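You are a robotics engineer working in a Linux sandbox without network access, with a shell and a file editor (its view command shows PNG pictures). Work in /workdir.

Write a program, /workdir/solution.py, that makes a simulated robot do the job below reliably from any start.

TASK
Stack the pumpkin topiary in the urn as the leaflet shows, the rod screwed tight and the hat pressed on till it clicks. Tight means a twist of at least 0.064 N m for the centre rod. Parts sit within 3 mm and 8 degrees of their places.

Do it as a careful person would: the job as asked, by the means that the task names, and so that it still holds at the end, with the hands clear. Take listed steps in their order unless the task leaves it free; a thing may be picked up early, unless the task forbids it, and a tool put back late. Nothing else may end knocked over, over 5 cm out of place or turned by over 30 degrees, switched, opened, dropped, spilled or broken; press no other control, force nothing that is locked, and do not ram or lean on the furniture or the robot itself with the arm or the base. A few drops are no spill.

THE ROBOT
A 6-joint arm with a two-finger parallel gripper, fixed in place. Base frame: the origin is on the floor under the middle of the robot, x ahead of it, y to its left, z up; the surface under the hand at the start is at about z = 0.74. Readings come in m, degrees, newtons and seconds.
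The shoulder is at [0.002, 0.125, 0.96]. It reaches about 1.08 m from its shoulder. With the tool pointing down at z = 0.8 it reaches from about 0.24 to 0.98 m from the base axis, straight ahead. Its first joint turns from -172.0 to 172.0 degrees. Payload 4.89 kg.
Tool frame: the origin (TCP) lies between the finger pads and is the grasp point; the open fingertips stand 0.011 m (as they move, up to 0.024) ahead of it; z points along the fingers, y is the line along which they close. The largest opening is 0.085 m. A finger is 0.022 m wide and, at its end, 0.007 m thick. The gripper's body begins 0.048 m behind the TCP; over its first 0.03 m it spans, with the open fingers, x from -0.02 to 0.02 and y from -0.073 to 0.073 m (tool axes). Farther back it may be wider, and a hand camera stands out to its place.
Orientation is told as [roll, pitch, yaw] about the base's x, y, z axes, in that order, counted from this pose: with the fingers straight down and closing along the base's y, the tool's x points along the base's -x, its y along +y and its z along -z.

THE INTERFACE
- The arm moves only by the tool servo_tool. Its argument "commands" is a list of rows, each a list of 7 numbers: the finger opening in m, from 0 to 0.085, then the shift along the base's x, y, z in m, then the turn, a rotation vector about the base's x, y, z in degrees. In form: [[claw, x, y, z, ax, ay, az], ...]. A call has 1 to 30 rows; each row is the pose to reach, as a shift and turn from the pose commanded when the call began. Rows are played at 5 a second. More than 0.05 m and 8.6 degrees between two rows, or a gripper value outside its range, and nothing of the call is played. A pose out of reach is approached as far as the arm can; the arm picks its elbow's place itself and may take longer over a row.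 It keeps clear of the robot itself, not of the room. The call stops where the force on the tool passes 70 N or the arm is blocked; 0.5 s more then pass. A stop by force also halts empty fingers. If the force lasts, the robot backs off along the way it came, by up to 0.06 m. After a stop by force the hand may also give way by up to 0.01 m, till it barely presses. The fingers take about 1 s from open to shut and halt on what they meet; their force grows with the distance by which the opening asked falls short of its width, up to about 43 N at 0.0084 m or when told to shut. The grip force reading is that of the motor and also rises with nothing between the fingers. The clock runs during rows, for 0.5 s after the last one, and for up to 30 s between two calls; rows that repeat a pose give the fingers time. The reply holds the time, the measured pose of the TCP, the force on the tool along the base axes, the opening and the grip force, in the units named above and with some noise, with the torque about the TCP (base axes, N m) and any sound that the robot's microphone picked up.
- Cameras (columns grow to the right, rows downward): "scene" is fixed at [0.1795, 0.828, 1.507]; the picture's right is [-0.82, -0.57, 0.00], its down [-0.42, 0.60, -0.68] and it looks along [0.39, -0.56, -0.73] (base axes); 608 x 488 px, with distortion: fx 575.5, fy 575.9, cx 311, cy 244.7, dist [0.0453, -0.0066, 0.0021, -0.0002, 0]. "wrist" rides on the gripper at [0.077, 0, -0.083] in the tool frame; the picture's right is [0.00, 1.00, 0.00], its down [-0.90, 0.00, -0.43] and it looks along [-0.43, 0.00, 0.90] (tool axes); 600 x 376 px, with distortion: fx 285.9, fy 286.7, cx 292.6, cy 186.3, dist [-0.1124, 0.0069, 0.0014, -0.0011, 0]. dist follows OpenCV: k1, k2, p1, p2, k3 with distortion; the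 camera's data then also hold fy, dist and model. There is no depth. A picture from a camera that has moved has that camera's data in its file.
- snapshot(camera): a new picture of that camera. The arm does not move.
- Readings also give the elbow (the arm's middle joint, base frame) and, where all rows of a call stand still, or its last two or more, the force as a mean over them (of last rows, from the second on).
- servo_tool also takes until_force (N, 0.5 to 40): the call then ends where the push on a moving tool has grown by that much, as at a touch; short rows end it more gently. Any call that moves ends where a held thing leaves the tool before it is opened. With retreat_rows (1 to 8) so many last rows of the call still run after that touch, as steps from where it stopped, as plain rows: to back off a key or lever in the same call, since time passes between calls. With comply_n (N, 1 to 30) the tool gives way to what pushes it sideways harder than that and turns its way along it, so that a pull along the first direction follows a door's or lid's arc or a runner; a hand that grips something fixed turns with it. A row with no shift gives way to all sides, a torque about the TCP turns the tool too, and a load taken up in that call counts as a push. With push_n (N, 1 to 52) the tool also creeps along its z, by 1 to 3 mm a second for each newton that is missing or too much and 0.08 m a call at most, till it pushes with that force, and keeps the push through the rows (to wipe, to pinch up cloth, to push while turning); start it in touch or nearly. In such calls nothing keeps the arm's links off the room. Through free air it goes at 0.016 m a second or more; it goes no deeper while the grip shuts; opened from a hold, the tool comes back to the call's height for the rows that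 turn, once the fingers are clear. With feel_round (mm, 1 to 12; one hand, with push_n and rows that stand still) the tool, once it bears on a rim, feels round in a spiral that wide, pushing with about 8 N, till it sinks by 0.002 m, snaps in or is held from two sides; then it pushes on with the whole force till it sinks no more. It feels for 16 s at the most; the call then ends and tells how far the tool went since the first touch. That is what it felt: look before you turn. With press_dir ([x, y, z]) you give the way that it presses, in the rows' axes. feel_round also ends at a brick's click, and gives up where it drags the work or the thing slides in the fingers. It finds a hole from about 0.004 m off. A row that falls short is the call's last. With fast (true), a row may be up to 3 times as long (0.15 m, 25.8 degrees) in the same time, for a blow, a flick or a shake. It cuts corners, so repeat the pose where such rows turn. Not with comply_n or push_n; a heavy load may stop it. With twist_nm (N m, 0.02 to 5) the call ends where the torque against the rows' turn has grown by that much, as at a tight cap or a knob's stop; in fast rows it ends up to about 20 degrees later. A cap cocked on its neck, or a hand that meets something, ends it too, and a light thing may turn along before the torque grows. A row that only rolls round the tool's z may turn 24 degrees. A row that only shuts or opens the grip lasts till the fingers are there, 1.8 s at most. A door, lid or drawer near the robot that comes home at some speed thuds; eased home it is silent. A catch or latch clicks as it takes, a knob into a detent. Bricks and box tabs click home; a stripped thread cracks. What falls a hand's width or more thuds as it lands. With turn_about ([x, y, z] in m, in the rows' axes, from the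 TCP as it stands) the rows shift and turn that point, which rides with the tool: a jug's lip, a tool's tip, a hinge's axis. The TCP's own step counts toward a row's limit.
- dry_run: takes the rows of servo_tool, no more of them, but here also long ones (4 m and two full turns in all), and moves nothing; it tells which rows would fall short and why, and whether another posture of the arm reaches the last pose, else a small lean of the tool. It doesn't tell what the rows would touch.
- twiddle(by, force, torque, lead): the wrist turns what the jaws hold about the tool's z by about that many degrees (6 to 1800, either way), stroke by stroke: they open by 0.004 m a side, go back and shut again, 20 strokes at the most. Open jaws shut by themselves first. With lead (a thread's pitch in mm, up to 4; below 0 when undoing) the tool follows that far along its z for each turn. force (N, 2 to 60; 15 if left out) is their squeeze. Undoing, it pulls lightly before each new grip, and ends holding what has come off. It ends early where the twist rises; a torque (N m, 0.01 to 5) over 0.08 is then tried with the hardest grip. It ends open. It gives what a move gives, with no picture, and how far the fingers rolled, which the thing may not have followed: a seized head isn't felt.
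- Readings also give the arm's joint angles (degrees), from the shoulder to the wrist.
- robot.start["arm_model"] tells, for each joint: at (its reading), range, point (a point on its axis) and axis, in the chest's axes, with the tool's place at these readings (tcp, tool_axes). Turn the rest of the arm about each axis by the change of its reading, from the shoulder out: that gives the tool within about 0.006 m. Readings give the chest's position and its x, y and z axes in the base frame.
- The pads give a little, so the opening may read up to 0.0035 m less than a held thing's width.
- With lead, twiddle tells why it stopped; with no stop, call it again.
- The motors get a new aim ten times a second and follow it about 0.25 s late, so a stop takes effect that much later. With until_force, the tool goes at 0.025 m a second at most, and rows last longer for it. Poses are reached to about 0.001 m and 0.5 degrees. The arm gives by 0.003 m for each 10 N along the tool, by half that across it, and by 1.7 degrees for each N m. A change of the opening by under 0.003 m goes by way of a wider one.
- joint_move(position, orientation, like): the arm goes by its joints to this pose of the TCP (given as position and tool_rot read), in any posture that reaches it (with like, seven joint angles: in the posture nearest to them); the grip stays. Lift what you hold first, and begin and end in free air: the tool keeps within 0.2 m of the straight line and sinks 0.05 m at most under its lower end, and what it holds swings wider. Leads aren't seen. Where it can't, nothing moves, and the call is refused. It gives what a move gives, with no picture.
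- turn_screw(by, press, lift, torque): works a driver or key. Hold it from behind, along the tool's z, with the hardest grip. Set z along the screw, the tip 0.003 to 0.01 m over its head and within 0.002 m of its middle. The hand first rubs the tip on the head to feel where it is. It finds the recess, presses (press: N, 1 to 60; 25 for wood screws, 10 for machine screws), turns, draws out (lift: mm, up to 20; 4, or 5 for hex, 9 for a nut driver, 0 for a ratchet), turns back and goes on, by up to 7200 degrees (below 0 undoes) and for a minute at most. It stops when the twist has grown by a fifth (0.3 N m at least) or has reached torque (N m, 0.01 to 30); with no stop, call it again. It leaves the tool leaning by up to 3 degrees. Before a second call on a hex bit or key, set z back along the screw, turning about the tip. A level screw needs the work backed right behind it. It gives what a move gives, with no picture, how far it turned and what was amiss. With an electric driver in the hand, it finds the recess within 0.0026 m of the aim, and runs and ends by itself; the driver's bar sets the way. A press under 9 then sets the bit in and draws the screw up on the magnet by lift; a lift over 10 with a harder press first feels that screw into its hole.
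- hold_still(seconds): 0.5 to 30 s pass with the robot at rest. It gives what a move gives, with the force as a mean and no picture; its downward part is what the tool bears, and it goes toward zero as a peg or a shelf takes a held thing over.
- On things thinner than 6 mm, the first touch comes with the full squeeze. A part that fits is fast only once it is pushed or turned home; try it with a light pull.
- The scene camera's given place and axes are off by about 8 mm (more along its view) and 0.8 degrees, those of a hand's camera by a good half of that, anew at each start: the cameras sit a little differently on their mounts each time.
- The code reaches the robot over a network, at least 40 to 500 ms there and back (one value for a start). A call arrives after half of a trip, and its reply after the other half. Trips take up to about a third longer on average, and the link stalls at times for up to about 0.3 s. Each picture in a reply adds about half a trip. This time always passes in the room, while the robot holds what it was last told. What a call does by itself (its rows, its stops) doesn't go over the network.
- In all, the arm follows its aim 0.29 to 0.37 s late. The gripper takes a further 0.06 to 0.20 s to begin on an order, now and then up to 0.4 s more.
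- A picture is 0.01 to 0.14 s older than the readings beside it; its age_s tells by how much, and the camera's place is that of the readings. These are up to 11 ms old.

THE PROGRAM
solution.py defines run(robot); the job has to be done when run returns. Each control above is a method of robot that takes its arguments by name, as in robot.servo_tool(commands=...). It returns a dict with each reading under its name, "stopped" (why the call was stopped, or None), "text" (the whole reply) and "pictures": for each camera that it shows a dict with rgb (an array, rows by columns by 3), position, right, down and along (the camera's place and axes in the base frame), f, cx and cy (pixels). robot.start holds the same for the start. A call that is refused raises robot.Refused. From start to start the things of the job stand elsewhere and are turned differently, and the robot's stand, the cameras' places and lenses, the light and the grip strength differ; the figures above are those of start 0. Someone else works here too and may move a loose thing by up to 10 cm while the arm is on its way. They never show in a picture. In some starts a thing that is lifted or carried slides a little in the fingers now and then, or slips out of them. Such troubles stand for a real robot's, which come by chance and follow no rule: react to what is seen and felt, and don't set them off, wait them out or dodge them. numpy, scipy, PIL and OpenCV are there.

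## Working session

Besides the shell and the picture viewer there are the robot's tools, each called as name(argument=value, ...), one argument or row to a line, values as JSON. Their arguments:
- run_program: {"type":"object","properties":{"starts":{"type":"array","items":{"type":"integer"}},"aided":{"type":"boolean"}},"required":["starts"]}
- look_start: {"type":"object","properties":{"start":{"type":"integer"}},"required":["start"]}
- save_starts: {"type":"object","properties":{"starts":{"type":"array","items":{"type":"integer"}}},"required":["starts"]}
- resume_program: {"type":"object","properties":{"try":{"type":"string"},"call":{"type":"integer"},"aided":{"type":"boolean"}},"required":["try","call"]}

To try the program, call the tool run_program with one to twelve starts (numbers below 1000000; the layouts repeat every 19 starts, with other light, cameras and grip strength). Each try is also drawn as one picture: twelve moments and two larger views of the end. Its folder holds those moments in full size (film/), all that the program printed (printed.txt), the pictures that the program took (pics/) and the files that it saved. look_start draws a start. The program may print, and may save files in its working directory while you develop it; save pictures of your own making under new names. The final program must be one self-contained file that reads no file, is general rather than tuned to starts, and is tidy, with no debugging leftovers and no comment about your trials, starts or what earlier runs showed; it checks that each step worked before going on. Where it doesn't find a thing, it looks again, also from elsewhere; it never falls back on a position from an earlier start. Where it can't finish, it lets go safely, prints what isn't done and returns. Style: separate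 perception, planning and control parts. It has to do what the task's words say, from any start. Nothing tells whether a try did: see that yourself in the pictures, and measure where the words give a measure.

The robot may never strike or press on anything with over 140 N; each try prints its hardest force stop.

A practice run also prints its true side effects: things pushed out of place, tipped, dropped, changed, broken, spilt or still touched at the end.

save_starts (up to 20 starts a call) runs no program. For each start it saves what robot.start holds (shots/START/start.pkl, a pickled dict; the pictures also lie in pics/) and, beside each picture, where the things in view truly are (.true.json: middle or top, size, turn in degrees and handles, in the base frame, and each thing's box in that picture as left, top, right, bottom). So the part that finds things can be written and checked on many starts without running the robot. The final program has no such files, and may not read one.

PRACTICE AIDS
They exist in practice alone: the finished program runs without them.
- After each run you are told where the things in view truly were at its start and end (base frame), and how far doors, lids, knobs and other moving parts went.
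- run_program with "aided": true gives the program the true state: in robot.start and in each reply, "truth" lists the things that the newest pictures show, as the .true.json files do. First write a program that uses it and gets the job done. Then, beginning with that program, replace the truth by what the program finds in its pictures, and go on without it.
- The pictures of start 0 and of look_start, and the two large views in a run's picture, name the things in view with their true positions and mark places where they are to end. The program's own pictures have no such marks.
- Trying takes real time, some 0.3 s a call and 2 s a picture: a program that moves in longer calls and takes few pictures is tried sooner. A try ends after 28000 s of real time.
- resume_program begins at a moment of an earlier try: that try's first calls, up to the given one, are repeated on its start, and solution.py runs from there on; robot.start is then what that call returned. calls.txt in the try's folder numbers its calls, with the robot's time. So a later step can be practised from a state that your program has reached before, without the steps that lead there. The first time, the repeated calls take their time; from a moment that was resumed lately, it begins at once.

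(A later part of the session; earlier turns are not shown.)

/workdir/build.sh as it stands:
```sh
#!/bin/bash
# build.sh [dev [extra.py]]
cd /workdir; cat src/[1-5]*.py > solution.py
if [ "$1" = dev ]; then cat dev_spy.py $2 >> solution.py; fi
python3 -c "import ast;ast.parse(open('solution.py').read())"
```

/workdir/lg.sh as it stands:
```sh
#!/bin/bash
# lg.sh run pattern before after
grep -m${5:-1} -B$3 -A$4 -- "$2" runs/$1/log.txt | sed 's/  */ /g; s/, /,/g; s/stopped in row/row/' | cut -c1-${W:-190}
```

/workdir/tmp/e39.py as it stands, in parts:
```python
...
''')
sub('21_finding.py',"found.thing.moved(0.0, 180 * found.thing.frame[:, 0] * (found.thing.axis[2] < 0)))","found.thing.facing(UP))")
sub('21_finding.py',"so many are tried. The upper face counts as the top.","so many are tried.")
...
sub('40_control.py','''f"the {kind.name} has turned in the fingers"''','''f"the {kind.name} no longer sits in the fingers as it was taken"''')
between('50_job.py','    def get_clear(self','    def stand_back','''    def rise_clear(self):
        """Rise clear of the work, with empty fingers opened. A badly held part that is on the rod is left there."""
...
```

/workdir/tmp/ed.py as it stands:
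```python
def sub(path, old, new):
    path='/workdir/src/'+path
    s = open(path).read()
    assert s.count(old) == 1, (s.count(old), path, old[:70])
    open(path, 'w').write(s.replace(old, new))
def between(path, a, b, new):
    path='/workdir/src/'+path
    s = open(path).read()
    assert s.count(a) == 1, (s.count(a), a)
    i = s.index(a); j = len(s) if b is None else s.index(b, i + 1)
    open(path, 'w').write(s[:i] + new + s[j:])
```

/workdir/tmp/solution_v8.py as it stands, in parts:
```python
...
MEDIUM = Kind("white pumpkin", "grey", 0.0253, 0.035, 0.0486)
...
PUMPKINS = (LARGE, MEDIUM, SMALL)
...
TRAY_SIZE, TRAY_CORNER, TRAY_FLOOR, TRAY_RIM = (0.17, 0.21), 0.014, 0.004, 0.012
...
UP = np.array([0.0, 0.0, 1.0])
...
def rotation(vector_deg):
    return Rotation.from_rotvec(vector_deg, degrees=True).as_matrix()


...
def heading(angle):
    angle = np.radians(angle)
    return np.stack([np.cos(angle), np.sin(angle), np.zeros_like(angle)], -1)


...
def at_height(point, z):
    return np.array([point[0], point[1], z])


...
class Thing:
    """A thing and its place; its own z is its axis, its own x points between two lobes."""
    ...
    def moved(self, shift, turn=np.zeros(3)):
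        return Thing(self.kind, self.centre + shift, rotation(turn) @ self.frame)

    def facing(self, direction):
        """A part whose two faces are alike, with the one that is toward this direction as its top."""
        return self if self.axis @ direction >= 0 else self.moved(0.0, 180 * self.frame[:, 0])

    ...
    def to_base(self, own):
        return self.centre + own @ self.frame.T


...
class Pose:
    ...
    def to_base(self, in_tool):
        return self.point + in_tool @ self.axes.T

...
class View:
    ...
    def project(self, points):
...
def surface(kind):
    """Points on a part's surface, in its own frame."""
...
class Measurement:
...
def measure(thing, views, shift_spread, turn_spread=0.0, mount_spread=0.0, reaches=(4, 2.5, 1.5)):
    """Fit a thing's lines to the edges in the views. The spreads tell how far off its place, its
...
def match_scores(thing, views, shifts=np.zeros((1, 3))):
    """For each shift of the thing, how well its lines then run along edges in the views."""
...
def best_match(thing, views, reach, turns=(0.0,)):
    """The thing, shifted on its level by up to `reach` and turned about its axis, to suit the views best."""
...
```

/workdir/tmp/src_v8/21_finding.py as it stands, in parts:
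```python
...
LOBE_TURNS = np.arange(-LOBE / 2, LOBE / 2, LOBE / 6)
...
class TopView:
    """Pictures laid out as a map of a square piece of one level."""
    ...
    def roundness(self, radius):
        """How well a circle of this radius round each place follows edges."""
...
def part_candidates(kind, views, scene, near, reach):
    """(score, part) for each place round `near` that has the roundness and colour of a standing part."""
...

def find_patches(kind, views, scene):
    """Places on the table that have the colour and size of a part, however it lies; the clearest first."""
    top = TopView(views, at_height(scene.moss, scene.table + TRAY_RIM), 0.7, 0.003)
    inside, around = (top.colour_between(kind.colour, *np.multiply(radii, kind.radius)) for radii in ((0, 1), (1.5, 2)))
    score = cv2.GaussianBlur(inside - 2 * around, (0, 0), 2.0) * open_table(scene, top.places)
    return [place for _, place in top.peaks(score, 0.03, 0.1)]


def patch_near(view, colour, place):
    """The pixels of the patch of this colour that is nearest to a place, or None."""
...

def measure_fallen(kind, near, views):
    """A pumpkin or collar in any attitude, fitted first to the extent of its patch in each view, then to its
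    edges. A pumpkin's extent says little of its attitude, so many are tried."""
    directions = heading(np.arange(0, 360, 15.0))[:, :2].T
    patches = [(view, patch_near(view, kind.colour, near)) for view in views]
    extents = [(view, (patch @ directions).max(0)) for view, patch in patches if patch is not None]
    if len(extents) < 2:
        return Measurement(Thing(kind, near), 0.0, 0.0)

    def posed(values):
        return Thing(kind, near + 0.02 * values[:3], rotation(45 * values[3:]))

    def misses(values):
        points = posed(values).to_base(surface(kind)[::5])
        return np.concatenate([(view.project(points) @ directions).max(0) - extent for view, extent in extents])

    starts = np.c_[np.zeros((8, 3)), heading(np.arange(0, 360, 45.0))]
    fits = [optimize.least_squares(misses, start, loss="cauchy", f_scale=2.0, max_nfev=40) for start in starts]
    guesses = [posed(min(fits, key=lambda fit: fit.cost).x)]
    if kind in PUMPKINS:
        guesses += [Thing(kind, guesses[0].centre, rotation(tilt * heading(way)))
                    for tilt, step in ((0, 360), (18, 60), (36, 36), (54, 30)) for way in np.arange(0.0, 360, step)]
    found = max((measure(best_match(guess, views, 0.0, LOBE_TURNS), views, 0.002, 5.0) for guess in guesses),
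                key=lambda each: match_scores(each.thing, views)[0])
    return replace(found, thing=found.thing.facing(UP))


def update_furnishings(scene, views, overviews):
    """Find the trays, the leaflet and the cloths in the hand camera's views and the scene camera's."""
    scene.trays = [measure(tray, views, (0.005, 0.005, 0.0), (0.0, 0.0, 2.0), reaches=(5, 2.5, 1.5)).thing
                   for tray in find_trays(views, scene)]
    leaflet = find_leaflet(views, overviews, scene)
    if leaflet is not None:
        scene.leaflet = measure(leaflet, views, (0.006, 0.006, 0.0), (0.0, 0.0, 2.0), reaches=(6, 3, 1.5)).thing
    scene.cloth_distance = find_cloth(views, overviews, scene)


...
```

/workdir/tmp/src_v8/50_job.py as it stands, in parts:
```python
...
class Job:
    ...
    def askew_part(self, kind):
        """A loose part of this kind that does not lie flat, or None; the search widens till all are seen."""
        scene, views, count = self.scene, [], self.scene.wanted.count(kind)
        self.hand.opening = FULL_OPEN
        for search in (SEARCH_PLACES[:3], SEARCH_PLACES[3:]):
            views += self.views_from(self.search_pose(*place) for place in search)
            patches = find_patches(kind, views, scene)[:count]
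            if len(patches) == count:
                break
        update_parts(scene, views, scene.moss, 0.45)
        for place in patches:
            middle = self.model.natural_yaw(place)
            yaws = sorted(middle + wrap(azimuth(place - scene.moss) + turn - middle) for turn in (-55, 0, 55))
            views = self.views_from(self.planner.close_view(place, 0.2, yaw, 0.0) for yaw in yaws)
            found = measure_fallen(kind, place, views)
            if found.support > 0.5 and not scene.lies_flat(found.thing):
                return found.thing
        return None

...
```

```bash
cd /workdir; python3 tmp/sum.py 055 | cut -c1-190; W=170 ./lg.sh 055_start40 "did not get" 4 5; echo; W=170 ./lg.sh 055_start206 "slipped out" 3 0;  grep -E "^M measure_fallen" runs/055_start{206,97}/log.txt | sed 's/  */ /g' | cut -c1-190; W=170 ./lg.sh 055_start97 "slipped out" 3 0; grep -h "slipped out\|left the tool" runs/0{14,18,19,25,31,38,44,45,48,55}_*/log.txt runs/047*/printed.txt | grep -o "the [a-z]* [a-z]* slipped" | sort | uniq -c
```

```text
055_start200 pecks [1, 1, 1, 1, 1, 1, 1] minsup {'conf': [0.71, 0.83], 'meas': 0.83} F3.0 dry 3 CPU 19. ['stick#218', 'stick#219', 'stick#253', 'stick#254']
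055_start204 pecks [1, 1, 1, 1, 1, 1, 1] minsup {'conf': [0.81, 0.81], 'meas': 0.65} F4.7 dry 3 CPU 19. ['stick#118', 'stick#119', 'stick#153', 'stick#154', 'stick#228', 'stick#229']
055_start206 pecks [1, 1, 1, 1, 1, 1, 1] minsup {'conf': [0.67, 0.78], 'meas': 0.73} F2.0 dry 14 CPU 25. ['stick#122', 'stick#123', 'notshown']
055_start40 pecks [1, 1, 1, 1, 1, 1, 1] minsup {'conf': [0.74, 0.84], 'meas': 0.8} F4.1 dry 190 CPU 21. ['stick#159', 'stick#160']
055_start5 pecks [1, 1, 1, 1, 1, 1, 1] minsup {'conf': [0.68, 0.88], 'meas': 0.79} F2.6 dry 3 CPU 19. ['stick#118', 'stick#119', 'stick#153', 'stick#154']
055_start53 pecks [1, 1, 1, 1, 1, 1, 1] minsup {'conf': [0.09, 0.71], 'meas': 0.75} F4.3 dry 3 CPU 19. ['stick#138', 'stick#139']
055_start61 pecks [1, 1, 1, 1, 1, 1, 1] minsup {'conf': [0.6, 0.84], 'meas': 0.81} F1.9 dry 3 CPU 18. ['stick#118', 'stick#119']
055_start9 pecks [2, 1, 1, 1, 1, 1, 1] minsup {'conf': [0.53, 0.82], 'meas': 0.74} F2.4 dry 3 CPU 18. ['stick#154', 'stick#155']
055_start95 pecks [1, 1, 1, 1, 2, 1, 1] minsup {'conf': [0.72, 0.87], 'meas': 0.83} F3.8 dry 3 CPU 18. []
055_start96 pecks [1, 1, 1, 1, 1, 1, 1] minsup {'conf': [0.66, 0.83], 'meas': 0.76} F2.6 dry 4 CPU 19. []
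055_start97 pecks [1, 1, 1, 1, 1, 1, 1] minsup {'conf': [0.82, 0.82], 'meas': 0.83} F4.6 dry 190 CPU 27. ["119'thud'", 'notshown', 'stick#242', 'stick#243']
055_start98 pecks [1, 1, 1, 1, 2, 1, 1] minsup {'conf': [0.65, 0.81], 'meas': 0.77} F5.1 dry 3 CPU 19. ['stick#118', 'stick#119', 'stick#153', 'stick#155', 'stick#156', 'stick#190', 'stick#1
 . 123 set_on_place.let_go_and_rise 324.3 [0.2203,-0.5939,1.0227] [0.2,26.9,-58.6] F [0.2,-0.2,-0.1] T [0.01,0.0,0.03] g 0.0718 0.1 
 # 124 PIC 22 wrist set_on_place.is_on_stack
M shows_on_stack True
 . 128 locate.close_views 327.4 [0.2996,-0.7605,0.8337] [-0.2,25.5,-45.7] F [0.1,0.2,-0.4] T [0.01,-0.01,0.01] g 0.0851 0.0 dry3 
PRINT Trying again: the arm did not get to where it was sent.
 . 129 rise_clear.set_opening 328.7 [0.2995,-0.7603,0.8335] [-0.2,25.6,-45.7] F [0.15,0.01,0.16] T [0.01,-0.01,0.0] g 0.0851 0.0 
 . 130 rise_clear.feel_along 331.1 [0.2961,-0.7604,0.8707] [-0.2,25.5,-45.7] F [0.9,0.1,0.2] T [0.0,0.05,0.01] g 0.0851 0.0 
 . 134 locate.close_views 332.5 [0.2897,-0.7584,0.8358] [-0.2,25.6,-45.8] F [-0.1,0.3,1.5] T [-0.02,0.0,-0.03] g 0.0851 0.0 dry3 
 # 135 PIC 23 wrist locate.close_views
M update_parts [('white ',[0.154,-0.755]),('leaf c',[0.268,-0.735]),('witch ',[0.397,-0.609])] known 5

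 . 173 fetch.pick 454.2 [0.0579,-0.5225,0.8271] [-0.2,26.8,-100.5] F [0.4,0.0,-0.7] T [0.0,0.01,-0.02] g 0.0481 35.8 foot 0.7995 
 . 174 pick.load 455.7 [0.0578,-0.5227,0.8271] [-0.2,26.8,-100.5] F [0.11,0.03,0.01] T [0.02,0.01,-0.03] g 0.0481 35.8 foot 0.7995 
 . 178 carry_to_urn 459.7 [0.1748,-0.6275,0.9095] [-0.1,27.0,-103.3] F [0.0,0.4,-0.6] T [0.01,0.04,0.06] g 0.0 29.8 foot 0.8819 dry3 row 7: the held thing left the tool 
PRINT Trying again: the white pumpkin slipped out of the fingers.
runs/055_start206/log.txt:M measure_fallen white pumpkin [ 0.1353 -0.2013 0.8145] tilt 55.5 sup 0.28 vis 0.99 moved [0. 0. 0.] 
runs/055_start97/log.txt:M measure_fallen orange pumpkin [ 0.2337 -0.47 0.7599] tilt 1.4 sup 0.82 vis 1.00 moved [0. 0. 0.] err [-0.3 -0. -0.1] truetilt 0 yawerr 0.4
 . 114 fetch.pick 310.0 [0.1042,-0.3894,0.8286] [-0.2,26.8,-17.0] F [-0.2,-0.1,-0.4] T [0.04,-0.03,-0.01] g 0.0568 39.1 foot 0.8000 
 . 115 pick.load 311.1 [0.1041,-0.3893,0.8286] [-0.3,26.8,-17.1] F [0.16,0.04,0.1] T [0.0,0.02,0.02] g 0.0568 38.5 foot 0.8000 
 . 119 carry_to_urn 313.9 [0.2645,-0.527,0.931] [0.3,27.1,-7.5] F [0.1,-0.7,-1.3] T [-0.03,0.04,-0.01] g 0.0 1.3 foot 0.9024 dry3 row 9: the held thing left the tool {'he
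PRINT Trying again: the orange pumpkin slipped out of the fingers.
      9 the leaf collar slipped
      1 the orange pumpkin slipped
      6 the purple pumpkin slipped
      1 the white pumpkin slipped
```

```bash
cd /workdir && ./build.sh && cmp solution.py tmp/solution_v8.py && echo same; grep -n "truth\|pickle\|open(" solution.py
```

```text
same
```

run_program(
  starts=[212,213,214,215,216,217,218,219,220,221,222,223],
)

```text
start 212: the program ran to its end; ended at 546 s after 342 calls; force stops 0; side effects: none; picture: runs/056_start212/film.png
truly, at the start (base frame, m): granite urn middle [0.308, -0.552, 0.781], turned -119.0 degrees; large bored pumpkin middle [0.125, -0.824, 0.76], turned -125.0 degrees; leaf collar middle [0.328, -0.812, 0.744], turned 176.0 degrees; medium bored pumpkin middle [0.108, -0.435, 0.757], turned -63.0 degrees; leaf collar middle [0.285, -0.667, 0.744], turned 91.0 degrees; small bored pumpkin middle [0.25, -0.809, 0.755], turned 68.0 degrees; centre rod middle [0.456, -0.729, 0.814], turned 173.0 degrees; witch hat middle [0.477, -0.63, 0.772], turned -151.0 degrees; pumpkin tray middle [0.12, -0.68, 0.746], turned 180.0 degrees; purple t-shirt middle [-0.105, -0.832, 0.776], its own corners (two of the hem, then the upper outer ends) [[-0.025, -0.832, 0.742], [-0.098, -0.843, 0.742], [-0.152, -0.74, 0.741], [-0.05, -0.915, 0.741]], the middle of its top edge [-0.187, -0.819, 0.745], 19% lying open
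truly, at the end (base frame, m): granite urn middle [0.308, -0.552, 0.781], turned -119.0 degrees; large bored pumpkin middle [0.308, -0.552, 0.83], turned -121.0 degrees; leaf collar middle [0.308, -0.552, 0.898], turned -165.0 degrees; medium bored pumpkin middle [0.307, -0.552, 0.876], turned -76.0 degrees; leaf collar middle [0.308, -0.553, 0.854], turned 104.0 degrees; small bored pumpkin middle [0.308, -0.553, 0.918], turned 59.0 degrees; witch hat middle [0.308, -0.552, 0.962], turned -151.0 degrees
Trying again: the fingers shut to 0 mm, which does not suit the leaf collar.
Done: the rod is tight, all parts are stacked on it, and the hat has clicked.

start 213: the program ran to its end; ended at 532 s after 292 calls; force stops 0; side effects: none; picture: runs/056_start213/film.png
truly, at the start (base frame, m): granite urn middle [0.807, 0.121, 0.781], turned -171.0 degrees; large bored pumpkin middle [1.05, 0.027, 0.76], turned 169.0 degrees; leaf collar middle [0.642, 0.01, 0.744], turned 40.0 degrees; medium bored pumpkin middle [0.979, -0.034, 0.761], turned -6.0 degrees; leaf collar middle [0.7, -0.045, 0.744], turned 20.0 degrees; small bored pumpkin middle [0.808, -0.135, 0.755], turned -67.0 degrees; centre rod middle [0.721, 0.247, 0.814], turned -45.0 degrees; witch hat middle [0.602, 0.249, 0.772], turned 57.0 degrees; trimming tray middle [0.658, 0.233, 0.752], turned -45.0 degrees
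truly, at the end (base frame, m): granite urn middle [0.807, 0.121, 0.781], turned -171.0 degrees; large bored pumpkin middle [0.808, 0.12, 0.83], turned -172.0 degrees; leaf collar middle [0.807, 0.12, 0.898], turned 53.0 degrees; medium bored pumpkin middle [0.807, 0.12, 0.876], turned 8.0 degrees; leaf collar middle [0.808, 0.121, 0.854], turned 8.0 degrees; small bored pumpkin middle [0.807, 0.121, 0.918], turned -82.0 degrees; witch hat middle [0.807, 0.121, 0.962], turned 56.0 degrees; trimming tray middle [0.658, 0.233, 0.752], turned -45.0 degrees
Done: the rod is tight, all parts are stacked on it, and the hat has clicked.

start 214: the program ran to its end; ended at 548 s after 282 calls; force stops 0; side effects: none; picture: runs/056_start214/film.png
truly, at the start (base frame, m): granite urn middle [0.352, -0.608, 0.781], turned -178.0 degrees; large bored pumpkin middle [0.326, -0.435, 0.76], turned 129.0 degrees; leaf collar middle [0.55, -0.764, 0.744], turned -179.0 degrees; medium bored pumpkin middle [0.209, -0.583, 0.761], turned -23.0 degrees; leaf collar middle [0.437, -0.505, 0.744], turned -102.0 degrees; small bored pumpkin middle [0.165, -0.704, 0.759], turned 30.0 degrees; centre rod middle [0.53, -0.672, 0.814], turned 175.0 degrees; witch hat middle [0.415, -0.756, 0.768], turned 124.0 degrees
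truly, at the end (base frame, m): granite urn middle [0.352, -0.608, 0.781], turned -178.0 degrees; large bored pumpkin middle [0.352, -0.607, 0.83], turned 135.0 degrees; leaf collar middle [0.352, -0.607, 0.898], turned -179.0 degrees; medium bored pumpkin middle [0.352, -0.607, 0.876], turned -44.0 degrees; leaf collar middle [0.351, -0.607, 0.854], turned -89.0 degrees; small bored pumpkin middle [0.351, -0.608, 0.918], turned 91.0 degrees; witch hat middle [0.352, -0.608, 0.962], turned 124.0 degrees
Done: the rod is tight, all parts are stacked on it, and the hat has clicked.

start 215: the program ran to its end; ended at 533 s after 285 calls; force stops 0; side effects: none; picture: runs/056_start215/film.png
truly, at the start (base frame, m): granite urn middle [0.66, 0.241, 0.781], turned 87.0 degrees; large bored pumpkin middle [0.77, -0.005, 0.76], turned -89.0 degrees; leaf collar middle [0.55, 0.241, 0.744], turned 120.0 degrees; medium bored pumpkin middle [0.76, 0.134, 0.757], turned 23.0 degrees; leaf collar middle [0.544, 0.517, 0.744], turned 93.0 degrees; small bored pumpkin middle [0.549, 0.164, 0.755], turned 42.0 degrees; centre rod middle [0.689, 0.374, 0.814], turned -89.0 degrees; witch hat middle [0.692, 0.448, 0.772], turned -18.0 degrees; pumpkin tray middle [0.63, 0.02, 0.746], turned -90.0 degrees; purple t-shirt middle [0.782, -0.205, 0.776], its own corners (two of the hem, then the upper outer ends) [[0.783, -0.125, 0.742], [0.793, -0.197, 0.742], [0.69, -0.252, 0.741], [0.865, -0.15, 0.741]], the middle of its top edge [0.769, -0.287, 0.745], 19% lying open
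truly, at the end (base frame, m): granite urn middle [0.66, 0.241, 0.781], turned 87.0 degrees; large bored pumpkin middle [0.66, 0.241, 0.83], turned -49.0 degrees; leaf collar middle [0.66, 0.241, 0.854], turned 131.0 degrees; medium bored pumpkin middle [0.66, 0.242, 0.876], turned 40.0 degrees; leaf collar middle [0.659, 0.241, 0.898], turned 86.0 degrees; small bored pumpkin middle [0.659, 0.242, 0.918], turned 40.0 degrees; witch hat middle [0.66, 0.241, 0.962], turned -18.0 degrees; pumpkin tray middle [0.63, 0.02, 0.746], turned -90.0 degrees
Done: the rod is tight, all parts are stacked on it, and the hat has clicked.

start 216: the program ran to its end; ended at 528 s after 285 calls; force stops 0; side effects: none; picture: runs/056_start216/film.png
truly, at the start (base frame, m): granite urn middle [0.687, 0.415, 0.781], turned -169.0 degrees; large bored pumpkin middle [0.679, 0.228, 0.765], turned -13.0 degrees; leaf collar middle [0.545, 0.482, 0.744], turned 18.0 degrees; medium bored pumpkin middle [0.402, 0.379, 0.757], turned 157.0 degrees; leaf collar middle [0.472, 0.754, 0.744], turned 79.0 degrees; small bored pumpkin middle [0.517, 0.327, 0.755], turned 51.0 degrees; centre rod middle [0.635, 0.565, 0.814], turned -90.0 degrees; witch hat middle [0.635, 0.632, 0.772], turned 132.0 degrees; pumpkin tray middle [0.597, 0.205, 0.746], turned -100.0 degrees; purple t-shirt middle [0.732, -0.005, 0.776], its own corners (two of the hem, then the upper outer ends) [[0.732, 0.075, 0.742], [0.743, 0.002, 0.742], [0.64, -0.052, 0.741], [0.815, 0.05, 0.741]], the middle of its top edge [0.719, -0.087, 0.745], 19% lying open
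truly, at the end (base frame, m): granite urn middle [0.687, 0.414, 0.781], turned -169.0 degrees; large bored pumpkin middle [0.688, 0.414, 0.83], turned -80.0 degrees; leaf collar middle [0.687, 0.414, 0.854], turned 9.0 degrees; medium bored pumpkin middle [0.687, 0.415, 0.876], turned 145.0 degrees; leaf collar middle [0.686, 0.414, 0.898], turned 100.0 degrees; small bored pumpkin middle [0.687, 0.414, 0.918], turned 55.0 degrees; witch hat middle [0.687, 0.414, 0.962], turned 133.0 degrees; pumpkin tray middle [0.597, 0.205, 0.746], turned -100.0 degrees
Done: the rod is tight, all parts are stacked on it, and the hat has clicked.

start 217: the program ran to its end; ended at 640 s after 327 calls; force stops 0; side effects: none; picture: runs/056_start217/film.png
truly, at the start (base frame, m): granite urn middle [0.568, 0.349, 0.781], turned -18.0 degrees; large bored pumpkin middle [0.7, 0.298, 0.76], turned 73.0 degrees; leaf collar middle [0.453, 0.36, 0.744], turned 88.0 degrees; medium bored pumpkin middle [0.63, 0.151, 0.761], turned -72.0 degrees; leaf collar middle [0.4, 0.496, 0.744], turned -109.0 degrees; small bored pumpkin middle [0.401, 0.177, 0.755], turned -15.0 degrees; centre rod middle [0.635, 0.515, 0.814], turned -90.0 degrees; witch hat middle [0.697, 0.391, 0.768], turned -145.0 degrees; pumpkin tray middle [0.58, 0.17, 0.746], turned -90.0 degrees
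truly, at the end (base frame, m): granite urn middle [0.568, 0.349, 0.781], turned -18.0 degrees; large bored pumpkin middle [0.569, 0.348, 0.83], turned 71.0 degrees; leaf collar middle [0.568, 0.349, 0.854], turned 71.0 degrees; medium bored pumpkin middle [0.568, 0.349, 0.876], turned -64.0 degrees; leaf collar middle [0.568, 0.349, 0.898], turned -109.0 degrees; small bored pumpkin middle [0.569, 0.349, 0.918], turned -19.0 degrees; witch hat middle [0.568, 0.349, 0.962], turned -145.0 degrees; pumpkin tray middle [0.58, 0.17, 0.746], turned -90.0 degrees
Trying again: the leaf collar sticks before it is on its place.
Done: the rod is tight, all parts are stacked on it, and the hat has clicked.

start 218: the program ran to its end; ended at 533 s after 288 calls; force stops 0; side effects: none; picture: runs/056_start218/film.png
truly, at the start (base frame, m): granite urn middle [0.38, -0.617, 0.781], turned 176.0 degrees; large bored pumpkin middle [0.286, -0.45, 0.76], turned -131.0 degrees; leaf collar middle [0.381, -0.466, 0.744], turned -87.0 degrees; medium bored pumpkin middle [0.326, -0.763, 0.757], turned 69.0 degrees; leaf collar middle [0.567, -0.632, 0.748], turned -109.0 degrees; small bored pumpkin middle [0.149, -0.501, 0.755], turned 169.0 degrees; centre rod middle [0.521, -0.68, 0.814], turned 179.0 degrees; witch hat middle [0.467, -0.775, 0.768], turned 110.0 degrees; pumpkin tray middle [0.165, -0.646, 0.746], turned 174.0 degrees; purple t-shirt middle [-0.055, -0.782, 0.776], its own corners (two of the hem, then the upper outer ends) [[0.025, -0.782, 0.742], [-0.048, -0.793, 0.742], [-0.102, -0.69, 0.741], [0.0, -0.865, 0.741]], the middle of its top edge [-0.137, -0.769, 0.745], 19% lying open; topiary leaflet middle [0.36, -0.925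, 0.873], turned -180.0 degrees
truly, at the end (base frame, m): granite urn middle [0.38, -0.616, 0.781], turned 176.0 degrees; large bored pumpkin middle [0.38, -0.616, 0.83], turned 173.0 degrees; leaf collar middle [0.38, -0.617, 0.854], turned -97.0 degrees; medium bored pumpkin middle [0.381, -0.616, 0.876], turned 84.0 degrees; leaf collar middle [0.381, -0.616, 0.898], turned -97.0 degrees; small bored pumpkin middle [0.38, -0.616, 0.918], turned -142.0 degrees; witch hat middle [0.38, -0.616, 0.962], turned 109.0 degrees
Done: the rod is tight, all parts are stacked on it, and the hat has clicked.

start 219: the program ran to its end; ended at 557 s after 305 calls; force stops 0; side effects: none; picture: runs/056_start219/film.png
truly, at the start (base frame, m): granite urn middle [0.561, 0.272, 0.781], turned -149.0 degrees; large bored pumpkin middle [0.713, 0.157, 0.76], turned -95.0 degrees; leaf collar middle [0.544, 0.411, 0.748], turned -112.0 degrees; medium bored pumpkin middle [0.559, 0.076, 0.761], turned -38.0 degrees; leaf collar middle [0.702, 0.314, 0.744], turned -88.0 degrees; small bored pumpkin middle [0.412, 0.247, 0.755], turned -31.0 degrees; centre rod middle [0.635, 0.415, 0.814], turned -90.0 degrees; witch hat middle [0.478, 0.598, 0.768], turned -3.0 degrees; trimming tray middle [0.58, 0.45, 0.752], turned -90.0 degrees
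truly, at the end (base frame, m): granite urn middle [0.561, 0.272, 0.781], turned -149.0 degrees; large bored pumpkin middle [0.56, 0.272, 0.83], turned -106.0 degrees; leaf collar middle [0.561, 0.273, 0.854], turned -106.0 degrees; medium bored pumpkin middle [0.56, 0.273, 0.876], turned -15.0 degrees; leaf collar middle [0.56, 0.273, 0.898], turned -106.0 degrees; witch hat middle [0.561, 0.272, 0.962], turned -4.0 degrees; pumpkin tray middle [0.58, 0.07, 0.746], turned -90.0 degrees
Done: the rod is tight, all parts are stacked on it, and the hat has clicked.

start 220: the program ran to its end; ended at 533 s after 298 calls; force stops 0; side effects: none; picture: runs/056_start220/film.png
truly, at the start (base frame, m): granite urn middle [0.269, -0.675, 0.781], turned 94.0 degrees; large bored pumpkin middle [0.276, -0.791, 0.76], turned -132.0 degrees; leaf collar middle [0.39, -0.502, 0.744], turned -91.0 degrees; medium bored pumpkin middle [0.089, -0.73, 0.761], turned 47.0 degrees; leaf collar middle [0.6, -0.637, 0.744], turned -70.0 degrees; small bored pumpkin middle [0.105, -0.617, 0.759], turned -11.0 degrees; centre rod middle [0.415, -0.735, 0.814], turned -180.0 degrees; witch hat middle [0.511, -0.819, 0.768], turned 171.0 degrees
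truly, at the end (base frame, m): granite urn middle [0.269, -0.675, 0.781], turned 94.0 degrees; large bored pumpkin middle [0.269, -0.675, 0.83], turned -133.0 degrees; leaf collar middle [0.269, -0.675, 0.854], turned -88.0 degrees; medium bored pumpkin middle [0.27, -0.675, 0.876], turned 47.0 degrees; leaf collar middle [0.269, -0.674, 0.898], turned -88.0 degrees; small bored pumpkin middle [0.269, -0.675, 0.918], turned 2.0 degrees; witch hat middle [0.269, -0.675, 0.962], turned 171.0 degrees
Trying again: the orange pumpkin is no longer where it was.
Done: the rod is tight, all parts are stacked on it, and the hat has clicked.

start 221: the program ran to its end; ended at 517 s after 308 calls; force stops 0; side effects: none; picture: runs/056_start221/film.png
truly, at the start (base frame, m): granite urn middle [0.355, -0.569, 0.781], turned 62.0 degrees; large bored pumpkin middle [0.227, -0.773, 0.76], turned -157.0 degrees; leaf collar middle [0.32, -0.761, 0.744], turned -161.0 degrees; medium bored pumpkin middle [0.125, -0.552, 0.761], turned -107.0 degrees; leaf collar middle [0.591, -0.619, 0.748], turned 90.0 degrees; small bored pumpkin middle [0.234, -0.548, 0.759], turned 91.0 degrees; centre rod middle [0.515, -0.685, 0.814], turned -180.0 degrees; witch hat middle [0.442, -0.76, 0.768], turned -135.0 degrees; pumpkin tray middle [0.176, -0.629, 0.746], turned 180.0 degrees
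truly, at the end (base frame, m): granite urn middle [0.355, -0.57, 0.781], turned 62.0 degrees; large bored pumpkin middle [0.355, -0.57, 0.83], turned 151.0 degrees; leaf collar middle [0.355, -0.57, 0.854], turned -164.0 degrees; medium bored pumpkin middle [0.355, -0.57, 0.876], turned -164.0 degrees; leaf collar middle [0.355, -0.569, 0.898], turned 106.0 degrees; small bored pumpkin middle [0.355, -0.569, 0.918], turned 107.0 degrees; witch hat middle [0.355, -0.57, 0.962], turned -135.0 degrees
Trying again: the white pumpkin is no longer where it was.
Done: the rod is tight, all parts are stacked on it, and the hat has clicked.

start 222: the program ran to its end; ended at 556 s after 296 calls; force stops 0; side effects: none; picture: runs/056_start222/film.png
truly, at the start (base frame, m): granite urn middle [0.36, -0.66, 0.781], turned 180.0 degrees; large bored pumpkin middle [0.286, -0.553, 0.76], turned -27.0 degrees; leaf collar middle [0.609, -0.666, 0.748], turned -10.0 degrees; medium bored pumpkin middle [0.193, -0.552, 0.757], turned 175.0 degrees; leaf collar middle [0.384, -0.517, 0.744], turned 104.0 degrees; small bored pumpkin middle [0.321, -0.769, 0.755], turned 143.0 degrees; centre rod middle [0.549, -0.727, 0.814], turned -176.0 degrees; witch hat middle [0.438, -0.779, 0.768], turned -7.0 degrees
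truly, at the end (base frame, m): granite urn middle [0.36, -0.66, 0.781], turned -180.0 degrees; large bored pumpkin middle [0.36, -0.66, 0.83], turned -42.0 degrees; leaf collar middle [0.36, -0.66, 0.898], turned 3.0 degrees; medium bored pumpkin middle [0.36, -0.661, 0.876], turned -176.0 degrees; leaf collar middle [0.359, -0.66, 0.854], turned 93.0 degrees; small bored pumpkin middle [0.359, -0.66, 0.918], turned 138.0 degrees; witch hat middle [0.36, -0.66, 0.962], turned -8.0 degrees
Done: the rod is tight, all parts are stacked on it, and the hat has clicked.

start 223: the program ran to its end; ended at 504 s after 282 calls; force stops 0; side effects: none; picture: runs/056_start223/film.png
truly, at the start (base frame, m): granite urn middle [0.349, -0.701, 0.781], turned -166.0 degrees; large bored pumpkin middle [0.18, -0.71, 0.764], turned 153.0 degrees; leaf collar middle [0.629, -0.541, 0.744], turned 111.0 degrees; medium bored pumpkin middle [0.122, -0.61, 0.761], turned -136.0 degrees; leaf collar middle [0.519, -0.487, 0.744], turned -160.0 degrees; small bored pumpkin middle [0.327, -0.509, 0.755], turned 54.0 degrees; centre rod middle [0.515, -0.735, 0.814], turned -180.0 degrees; witch hat middle [0.601, -0.629, 0.772], turned 21.0 degrees
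truly, at the end (base frame, m): granite urn middle [0.348, -0.701, 0.781], turned -166.0 degrees; large bored pumpkin middle [0.348, -0.701, 0.83], turned 101.0 degrees; leaf collar middle [0.348, -0.701, 0.898], turned 101.0 degrees; medium bored pumpkin middle [0.348, -0.701, 0.876], turned -79.0 degrees; leaf collar middle [0.349, -0.701, 0.854], turned -169.0 degrees; small bored pumpkin middle [0.348, -0.701, 0.918], turned 56.0 degrees; witch hat middle [0.348, -0.701, 0.962], turned 21.0 degrees
Done: the rod is tight, all parts are stacked on it, and the hat has clicked.
```

```bash
cd /workdir; cat tmp/last.py; python3 tmp/last.py 056_start219; ls runs/056_start212/pics | grep png | tr '\n' ' '; ls runs/056_start217/pics | grep png | tr '\n' ' '
```

```text
import sys,glob,cv2,numpy as np
rows=[]
for d in sys.argv[1:]:
    f=sorted(glob.glob(f'/workdir/runs/{d}/pics/*_wrist.png'))
    ims=[cv2.imread(x)[0:300,150:450] for x in (f[-6],f[-2],f[-1])]
    cv2.putText(ims[0],d,(4,16),0,.5,(0,255,255),1); rows.append(np.hstack(ims))
cv2.imwrite('/workdir/tmp/last.png',np.vstack(rows))
000_scene.png 000_wrist.png 001_scene.png 005_wrist.png 010_wrist.png 014_wrist.png 015_scene.png 020_wrist.png 024_wrist.png 029_wrist.png 035_wrist.png 039_wrist.png 045_wrist.png 050_wrist.png 054_wrist.png 066_wrist.png 070_wrist.png 106_wrist.png 112_wrist.png 116_wrist.png 127_wrist.png 131_wrist.png 141_wrist.png 146_wrist.png 150_wrist.png 160_wrist.png 164_wrist.png 168_wrist.png 173_wrist.png 177_wrist.png 181_wrist.png 185_wrist.png 189_wrist.png 194_wrist.png 198_wrist.png 203_wrist.png 207_wrist.png 217_wrist.png 222_wrist.png 235_wrist.png 240_wrist.png 244_wrist.png 254_wrist.png 258_wrist.png 271_wrist.png 276_wrist.png 280_wrist.png 291_wrist.png 295_wrist.png 304_wrist.png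 310_wrist.png 314_wrist.png 324_wrist.png 328_wrist.png 338_wrist.png 343_wrist.png 347_wrist.png 357_wrist.png 361_wrist.png 370_wrist.png 000_scene.png 000_wrist.png 001_scene.png 005_wrist.png 010_wrist.png 015_wrist.png 016_scene.png 021_wrist.png 026_wrist.png 030_wrist.png 037_wrist.png 041_wrist.png 048_wrist.png 053_wrist.png 058_wrist.png 071_wrist.png 075_wrist.png 116_wrist.png 122_wrist.png 126_wrist.png 137_wrist.png 141_wrist.png 153_wrist.png 158_wrist.png 163_wrist.png 173_wrist.png 177_wrist.png 215_wrist.png 219_wrist.png 229_wrist.png 234_wrist.png 238_wrist.png 249_wrist.png 253_wrist.png 263_wrist.png 268_wrist.png 272_wrist.png 282_wrist.png 286_wrist.png 296_wrist.png 301_wrist.png 305_wrist.png 316_wrist.png 320_wrist.png 329_wrist.png 335_wrist.png 339_wrist.png 349_wrist.png 353_wrist.png 362_wrist.png 
```

View /workdir/runs/056_start219/film.png

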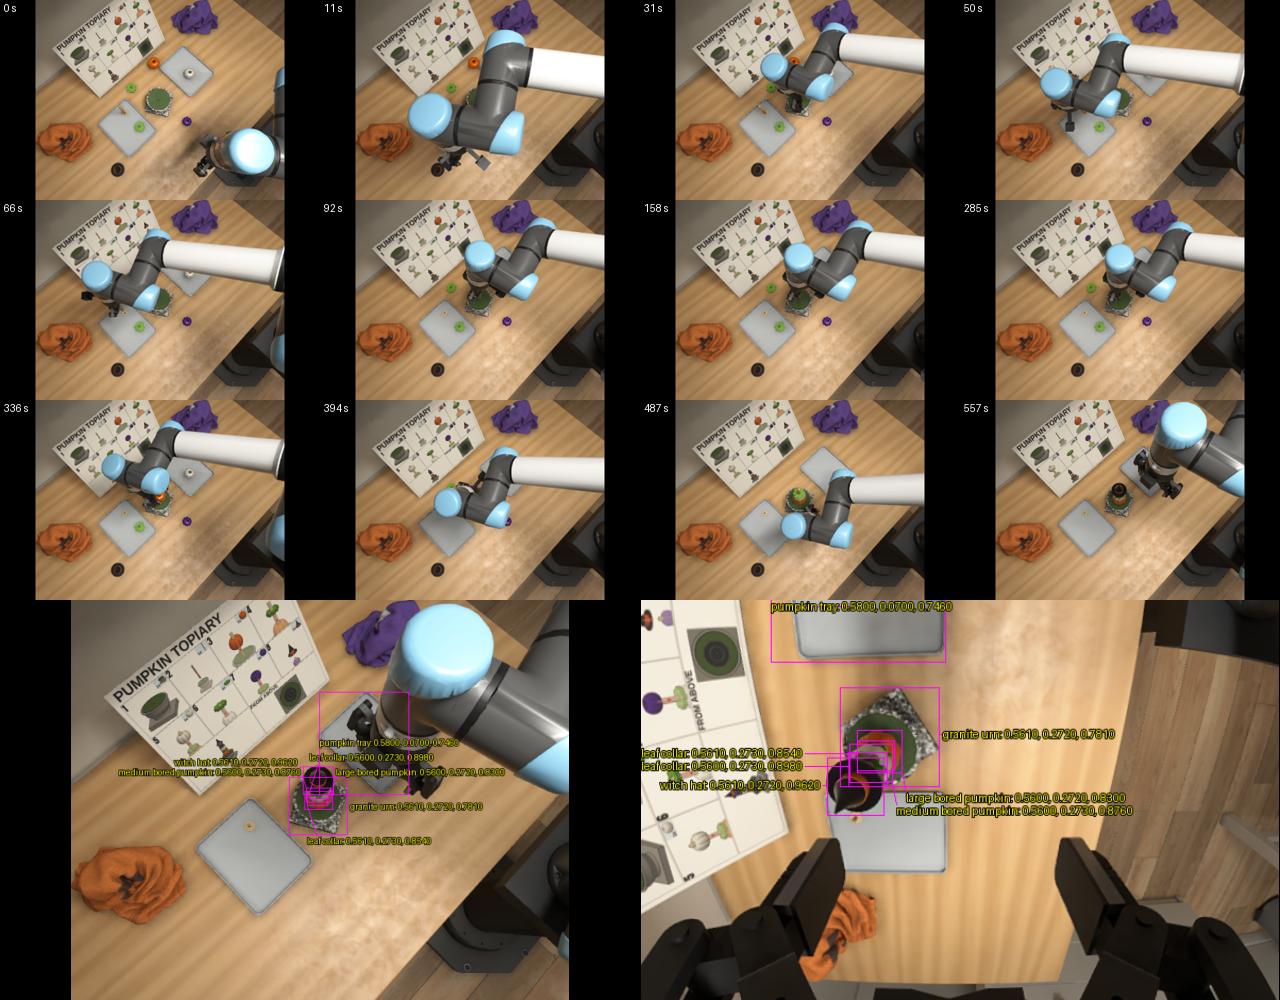

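```bash
cd /workdir && python3 - <<'EOF'
import cv2,numpy as np
def im(r,n):
    a=cv2.resize(cv2.imread(f'runs/{r}/pics/{n}_wrist.png')[0:330,130:470],(280,272)); cv2.putText(a,f'{r[-3:]}:{n}',(4,16),0,.5,(0,255,255),1); return a
top=cv2.resize(cv2.imread('tmp/last.png'),(816,272)); top=np.pad(top,((0,0),(0,1400-816),(0,0)))
r1=np.hstack([im('056_start212',n) for n in ('146','150','160','164','168')])
r2=np.hstack([im('056_start217',n) for n in ('163','173','177','215','229')])
cv2.imwrite('tmp/a.png',np.vstack([top,r1,r2]))
EOF
```

```text
(no output)
```

View /workdir/tmp/a.png

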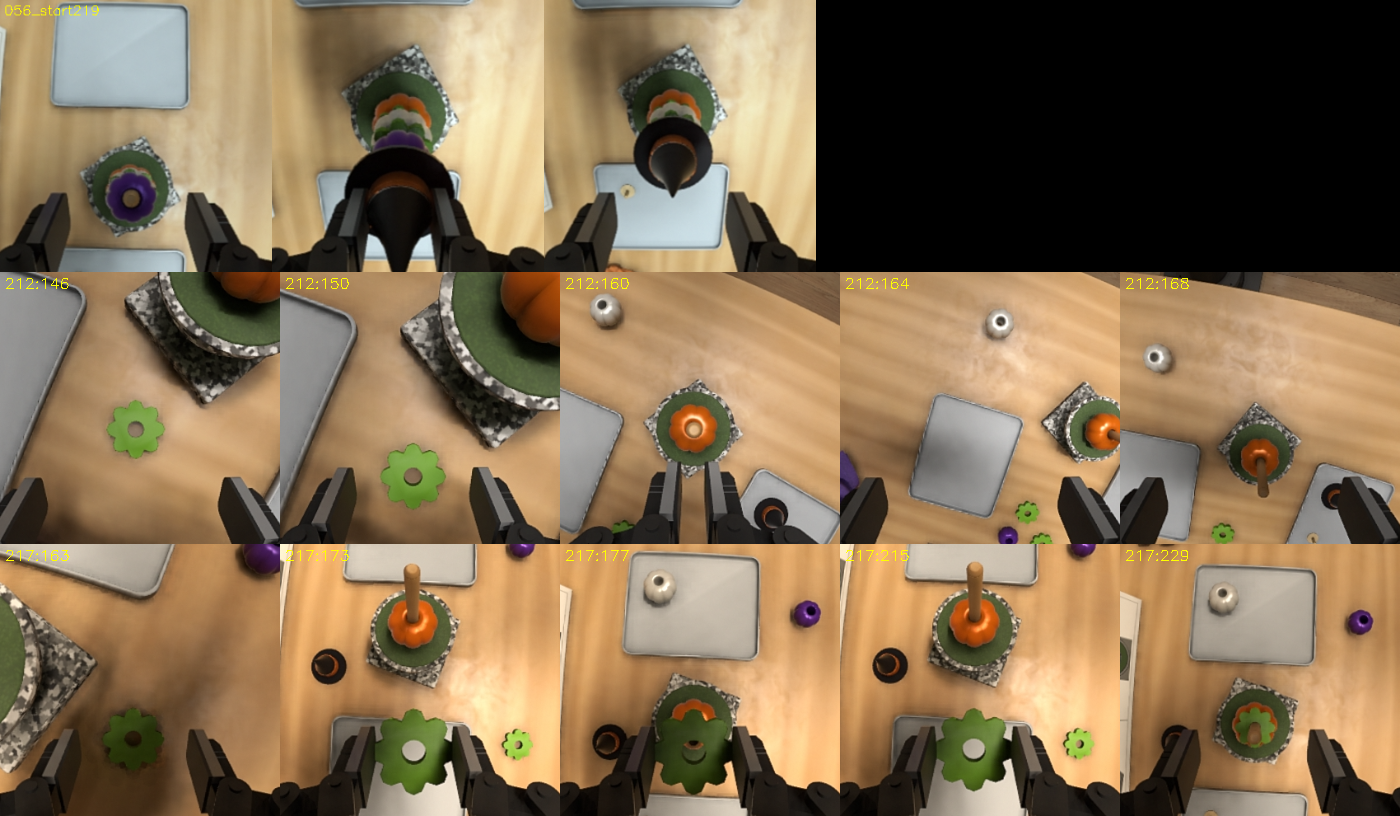

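```bash
cd /workdir && cat > tmp/e40.py <<'EOF'
from ed import *
between('21_finding.py','def find_patches(kind','    top = TopView(views, at_height(scene.moss, scene.table + TRAY_RIM), 0.7','''def find_fallen(kind, views, scene):
    """Places where a part may lie in any attitude, the clearest first: patches of its colour and size.
    The white pumpkin is as grey as the trays, so it is told by its roundness."""
    if kind is MEDIUM:
        return [part.centre for _, part in part_candidates(kind, views, scene, scene.moss, 0.45)]
''')
between('21_finding.py','def measure_fallen(kind','def update_furnishings','''def fit_to_patches(part, views):
    """The part, shifted and tipped so that it has the extent of its patch of colour in each view."""
    directions = heading(np.arange(0, 360, 15.0))[:, :2].T
    patches = [(view, patch_near(view, part.kind.colour, part.centre)) for view in views]
    extents = [(view, (patch @ directions).max(0)) for view, patch in patches if patch is not None]
    if len(extents) < 2:
        return part

    def posed(values):
        return part.moved(0.02 * values[:3], 45 * values[3:])

    def misses(values):
        points = posed(values).to_base(surface(part.kind)[::5])
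        return np.concatenate([(view.project(points) @ directions).max(0) - extent for view, extent in extents])

    starts = np.c_[np.zeros((8, 3)), heading(np.arange(0, 360, 45.0))]
    fits = [optimize.least_squares(misses, start, loss="cauchy", f_scale=2.0, max_nfev=40) for start in starts]
    return posed(min(fits, key=lambda fit: fit.cost).x)


def measure_fallen(kind, near, views):
    """A pumpkin or collar in any attitude. A pumpkin is so round that many attitudes have to be tried."""
    rough = Thing(kind, near)
    if len(views) < 2:
        return Measurement(rough, 0.0, 0.0)
    rough, reach = (rough.moved(0.003 * UP), 0.005) if kind is MEDIUM else (fit_to_patches(rough, views), 0.0)
    guesses = [rough]
    if kind in PUMPKINS:
        guesses += [Thing(kind, rough.centre, rotation(tilt * heading(way)))
                    for tilt in np.arange(0, 91, 18) for way in np.arange(0, 360, max(1080 / max(tilt, 3), 30))]
    found = max((measure(best_match(guess, views, reach, LOBE_TURNS), views, 0.002, 5.0) for guess in guesses),
                key=lambda each: match_scores(each.thing, views)[0])
    return replace(found, thing=found.thing.facing(UP))


''')
sub('50_job.py','''            patches = find_patches(kind, views, scene)[:count]
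            if len(patches) == count:''','''            places = find_fallen(kind, views, scene)[:count]
            if len(places) == count:''')
sub('50_job.py',"        for place in patches:\n","        for place in places:\n")
EOF
cd tmp && python3 e40.py && cd .. && sed -e 's/^DROP=.*/DROP=[MEDIUM]*7+[LARGE]/; s/find_patches/find_fallen/' exp20.py > exp23.py && echo "    raise RuntimeError('end of experiment')" >> exp23.py && ./build.sh dev exp23.py && tail -3 exp23.py
```

```text
        if not t2 or any(5<x['tilt']<175 or x['centre'][2]>.78 for x in t2): alive.remove(kind)
    print('; '.join(out))
    raise RuntimeError('end of experiment')
```

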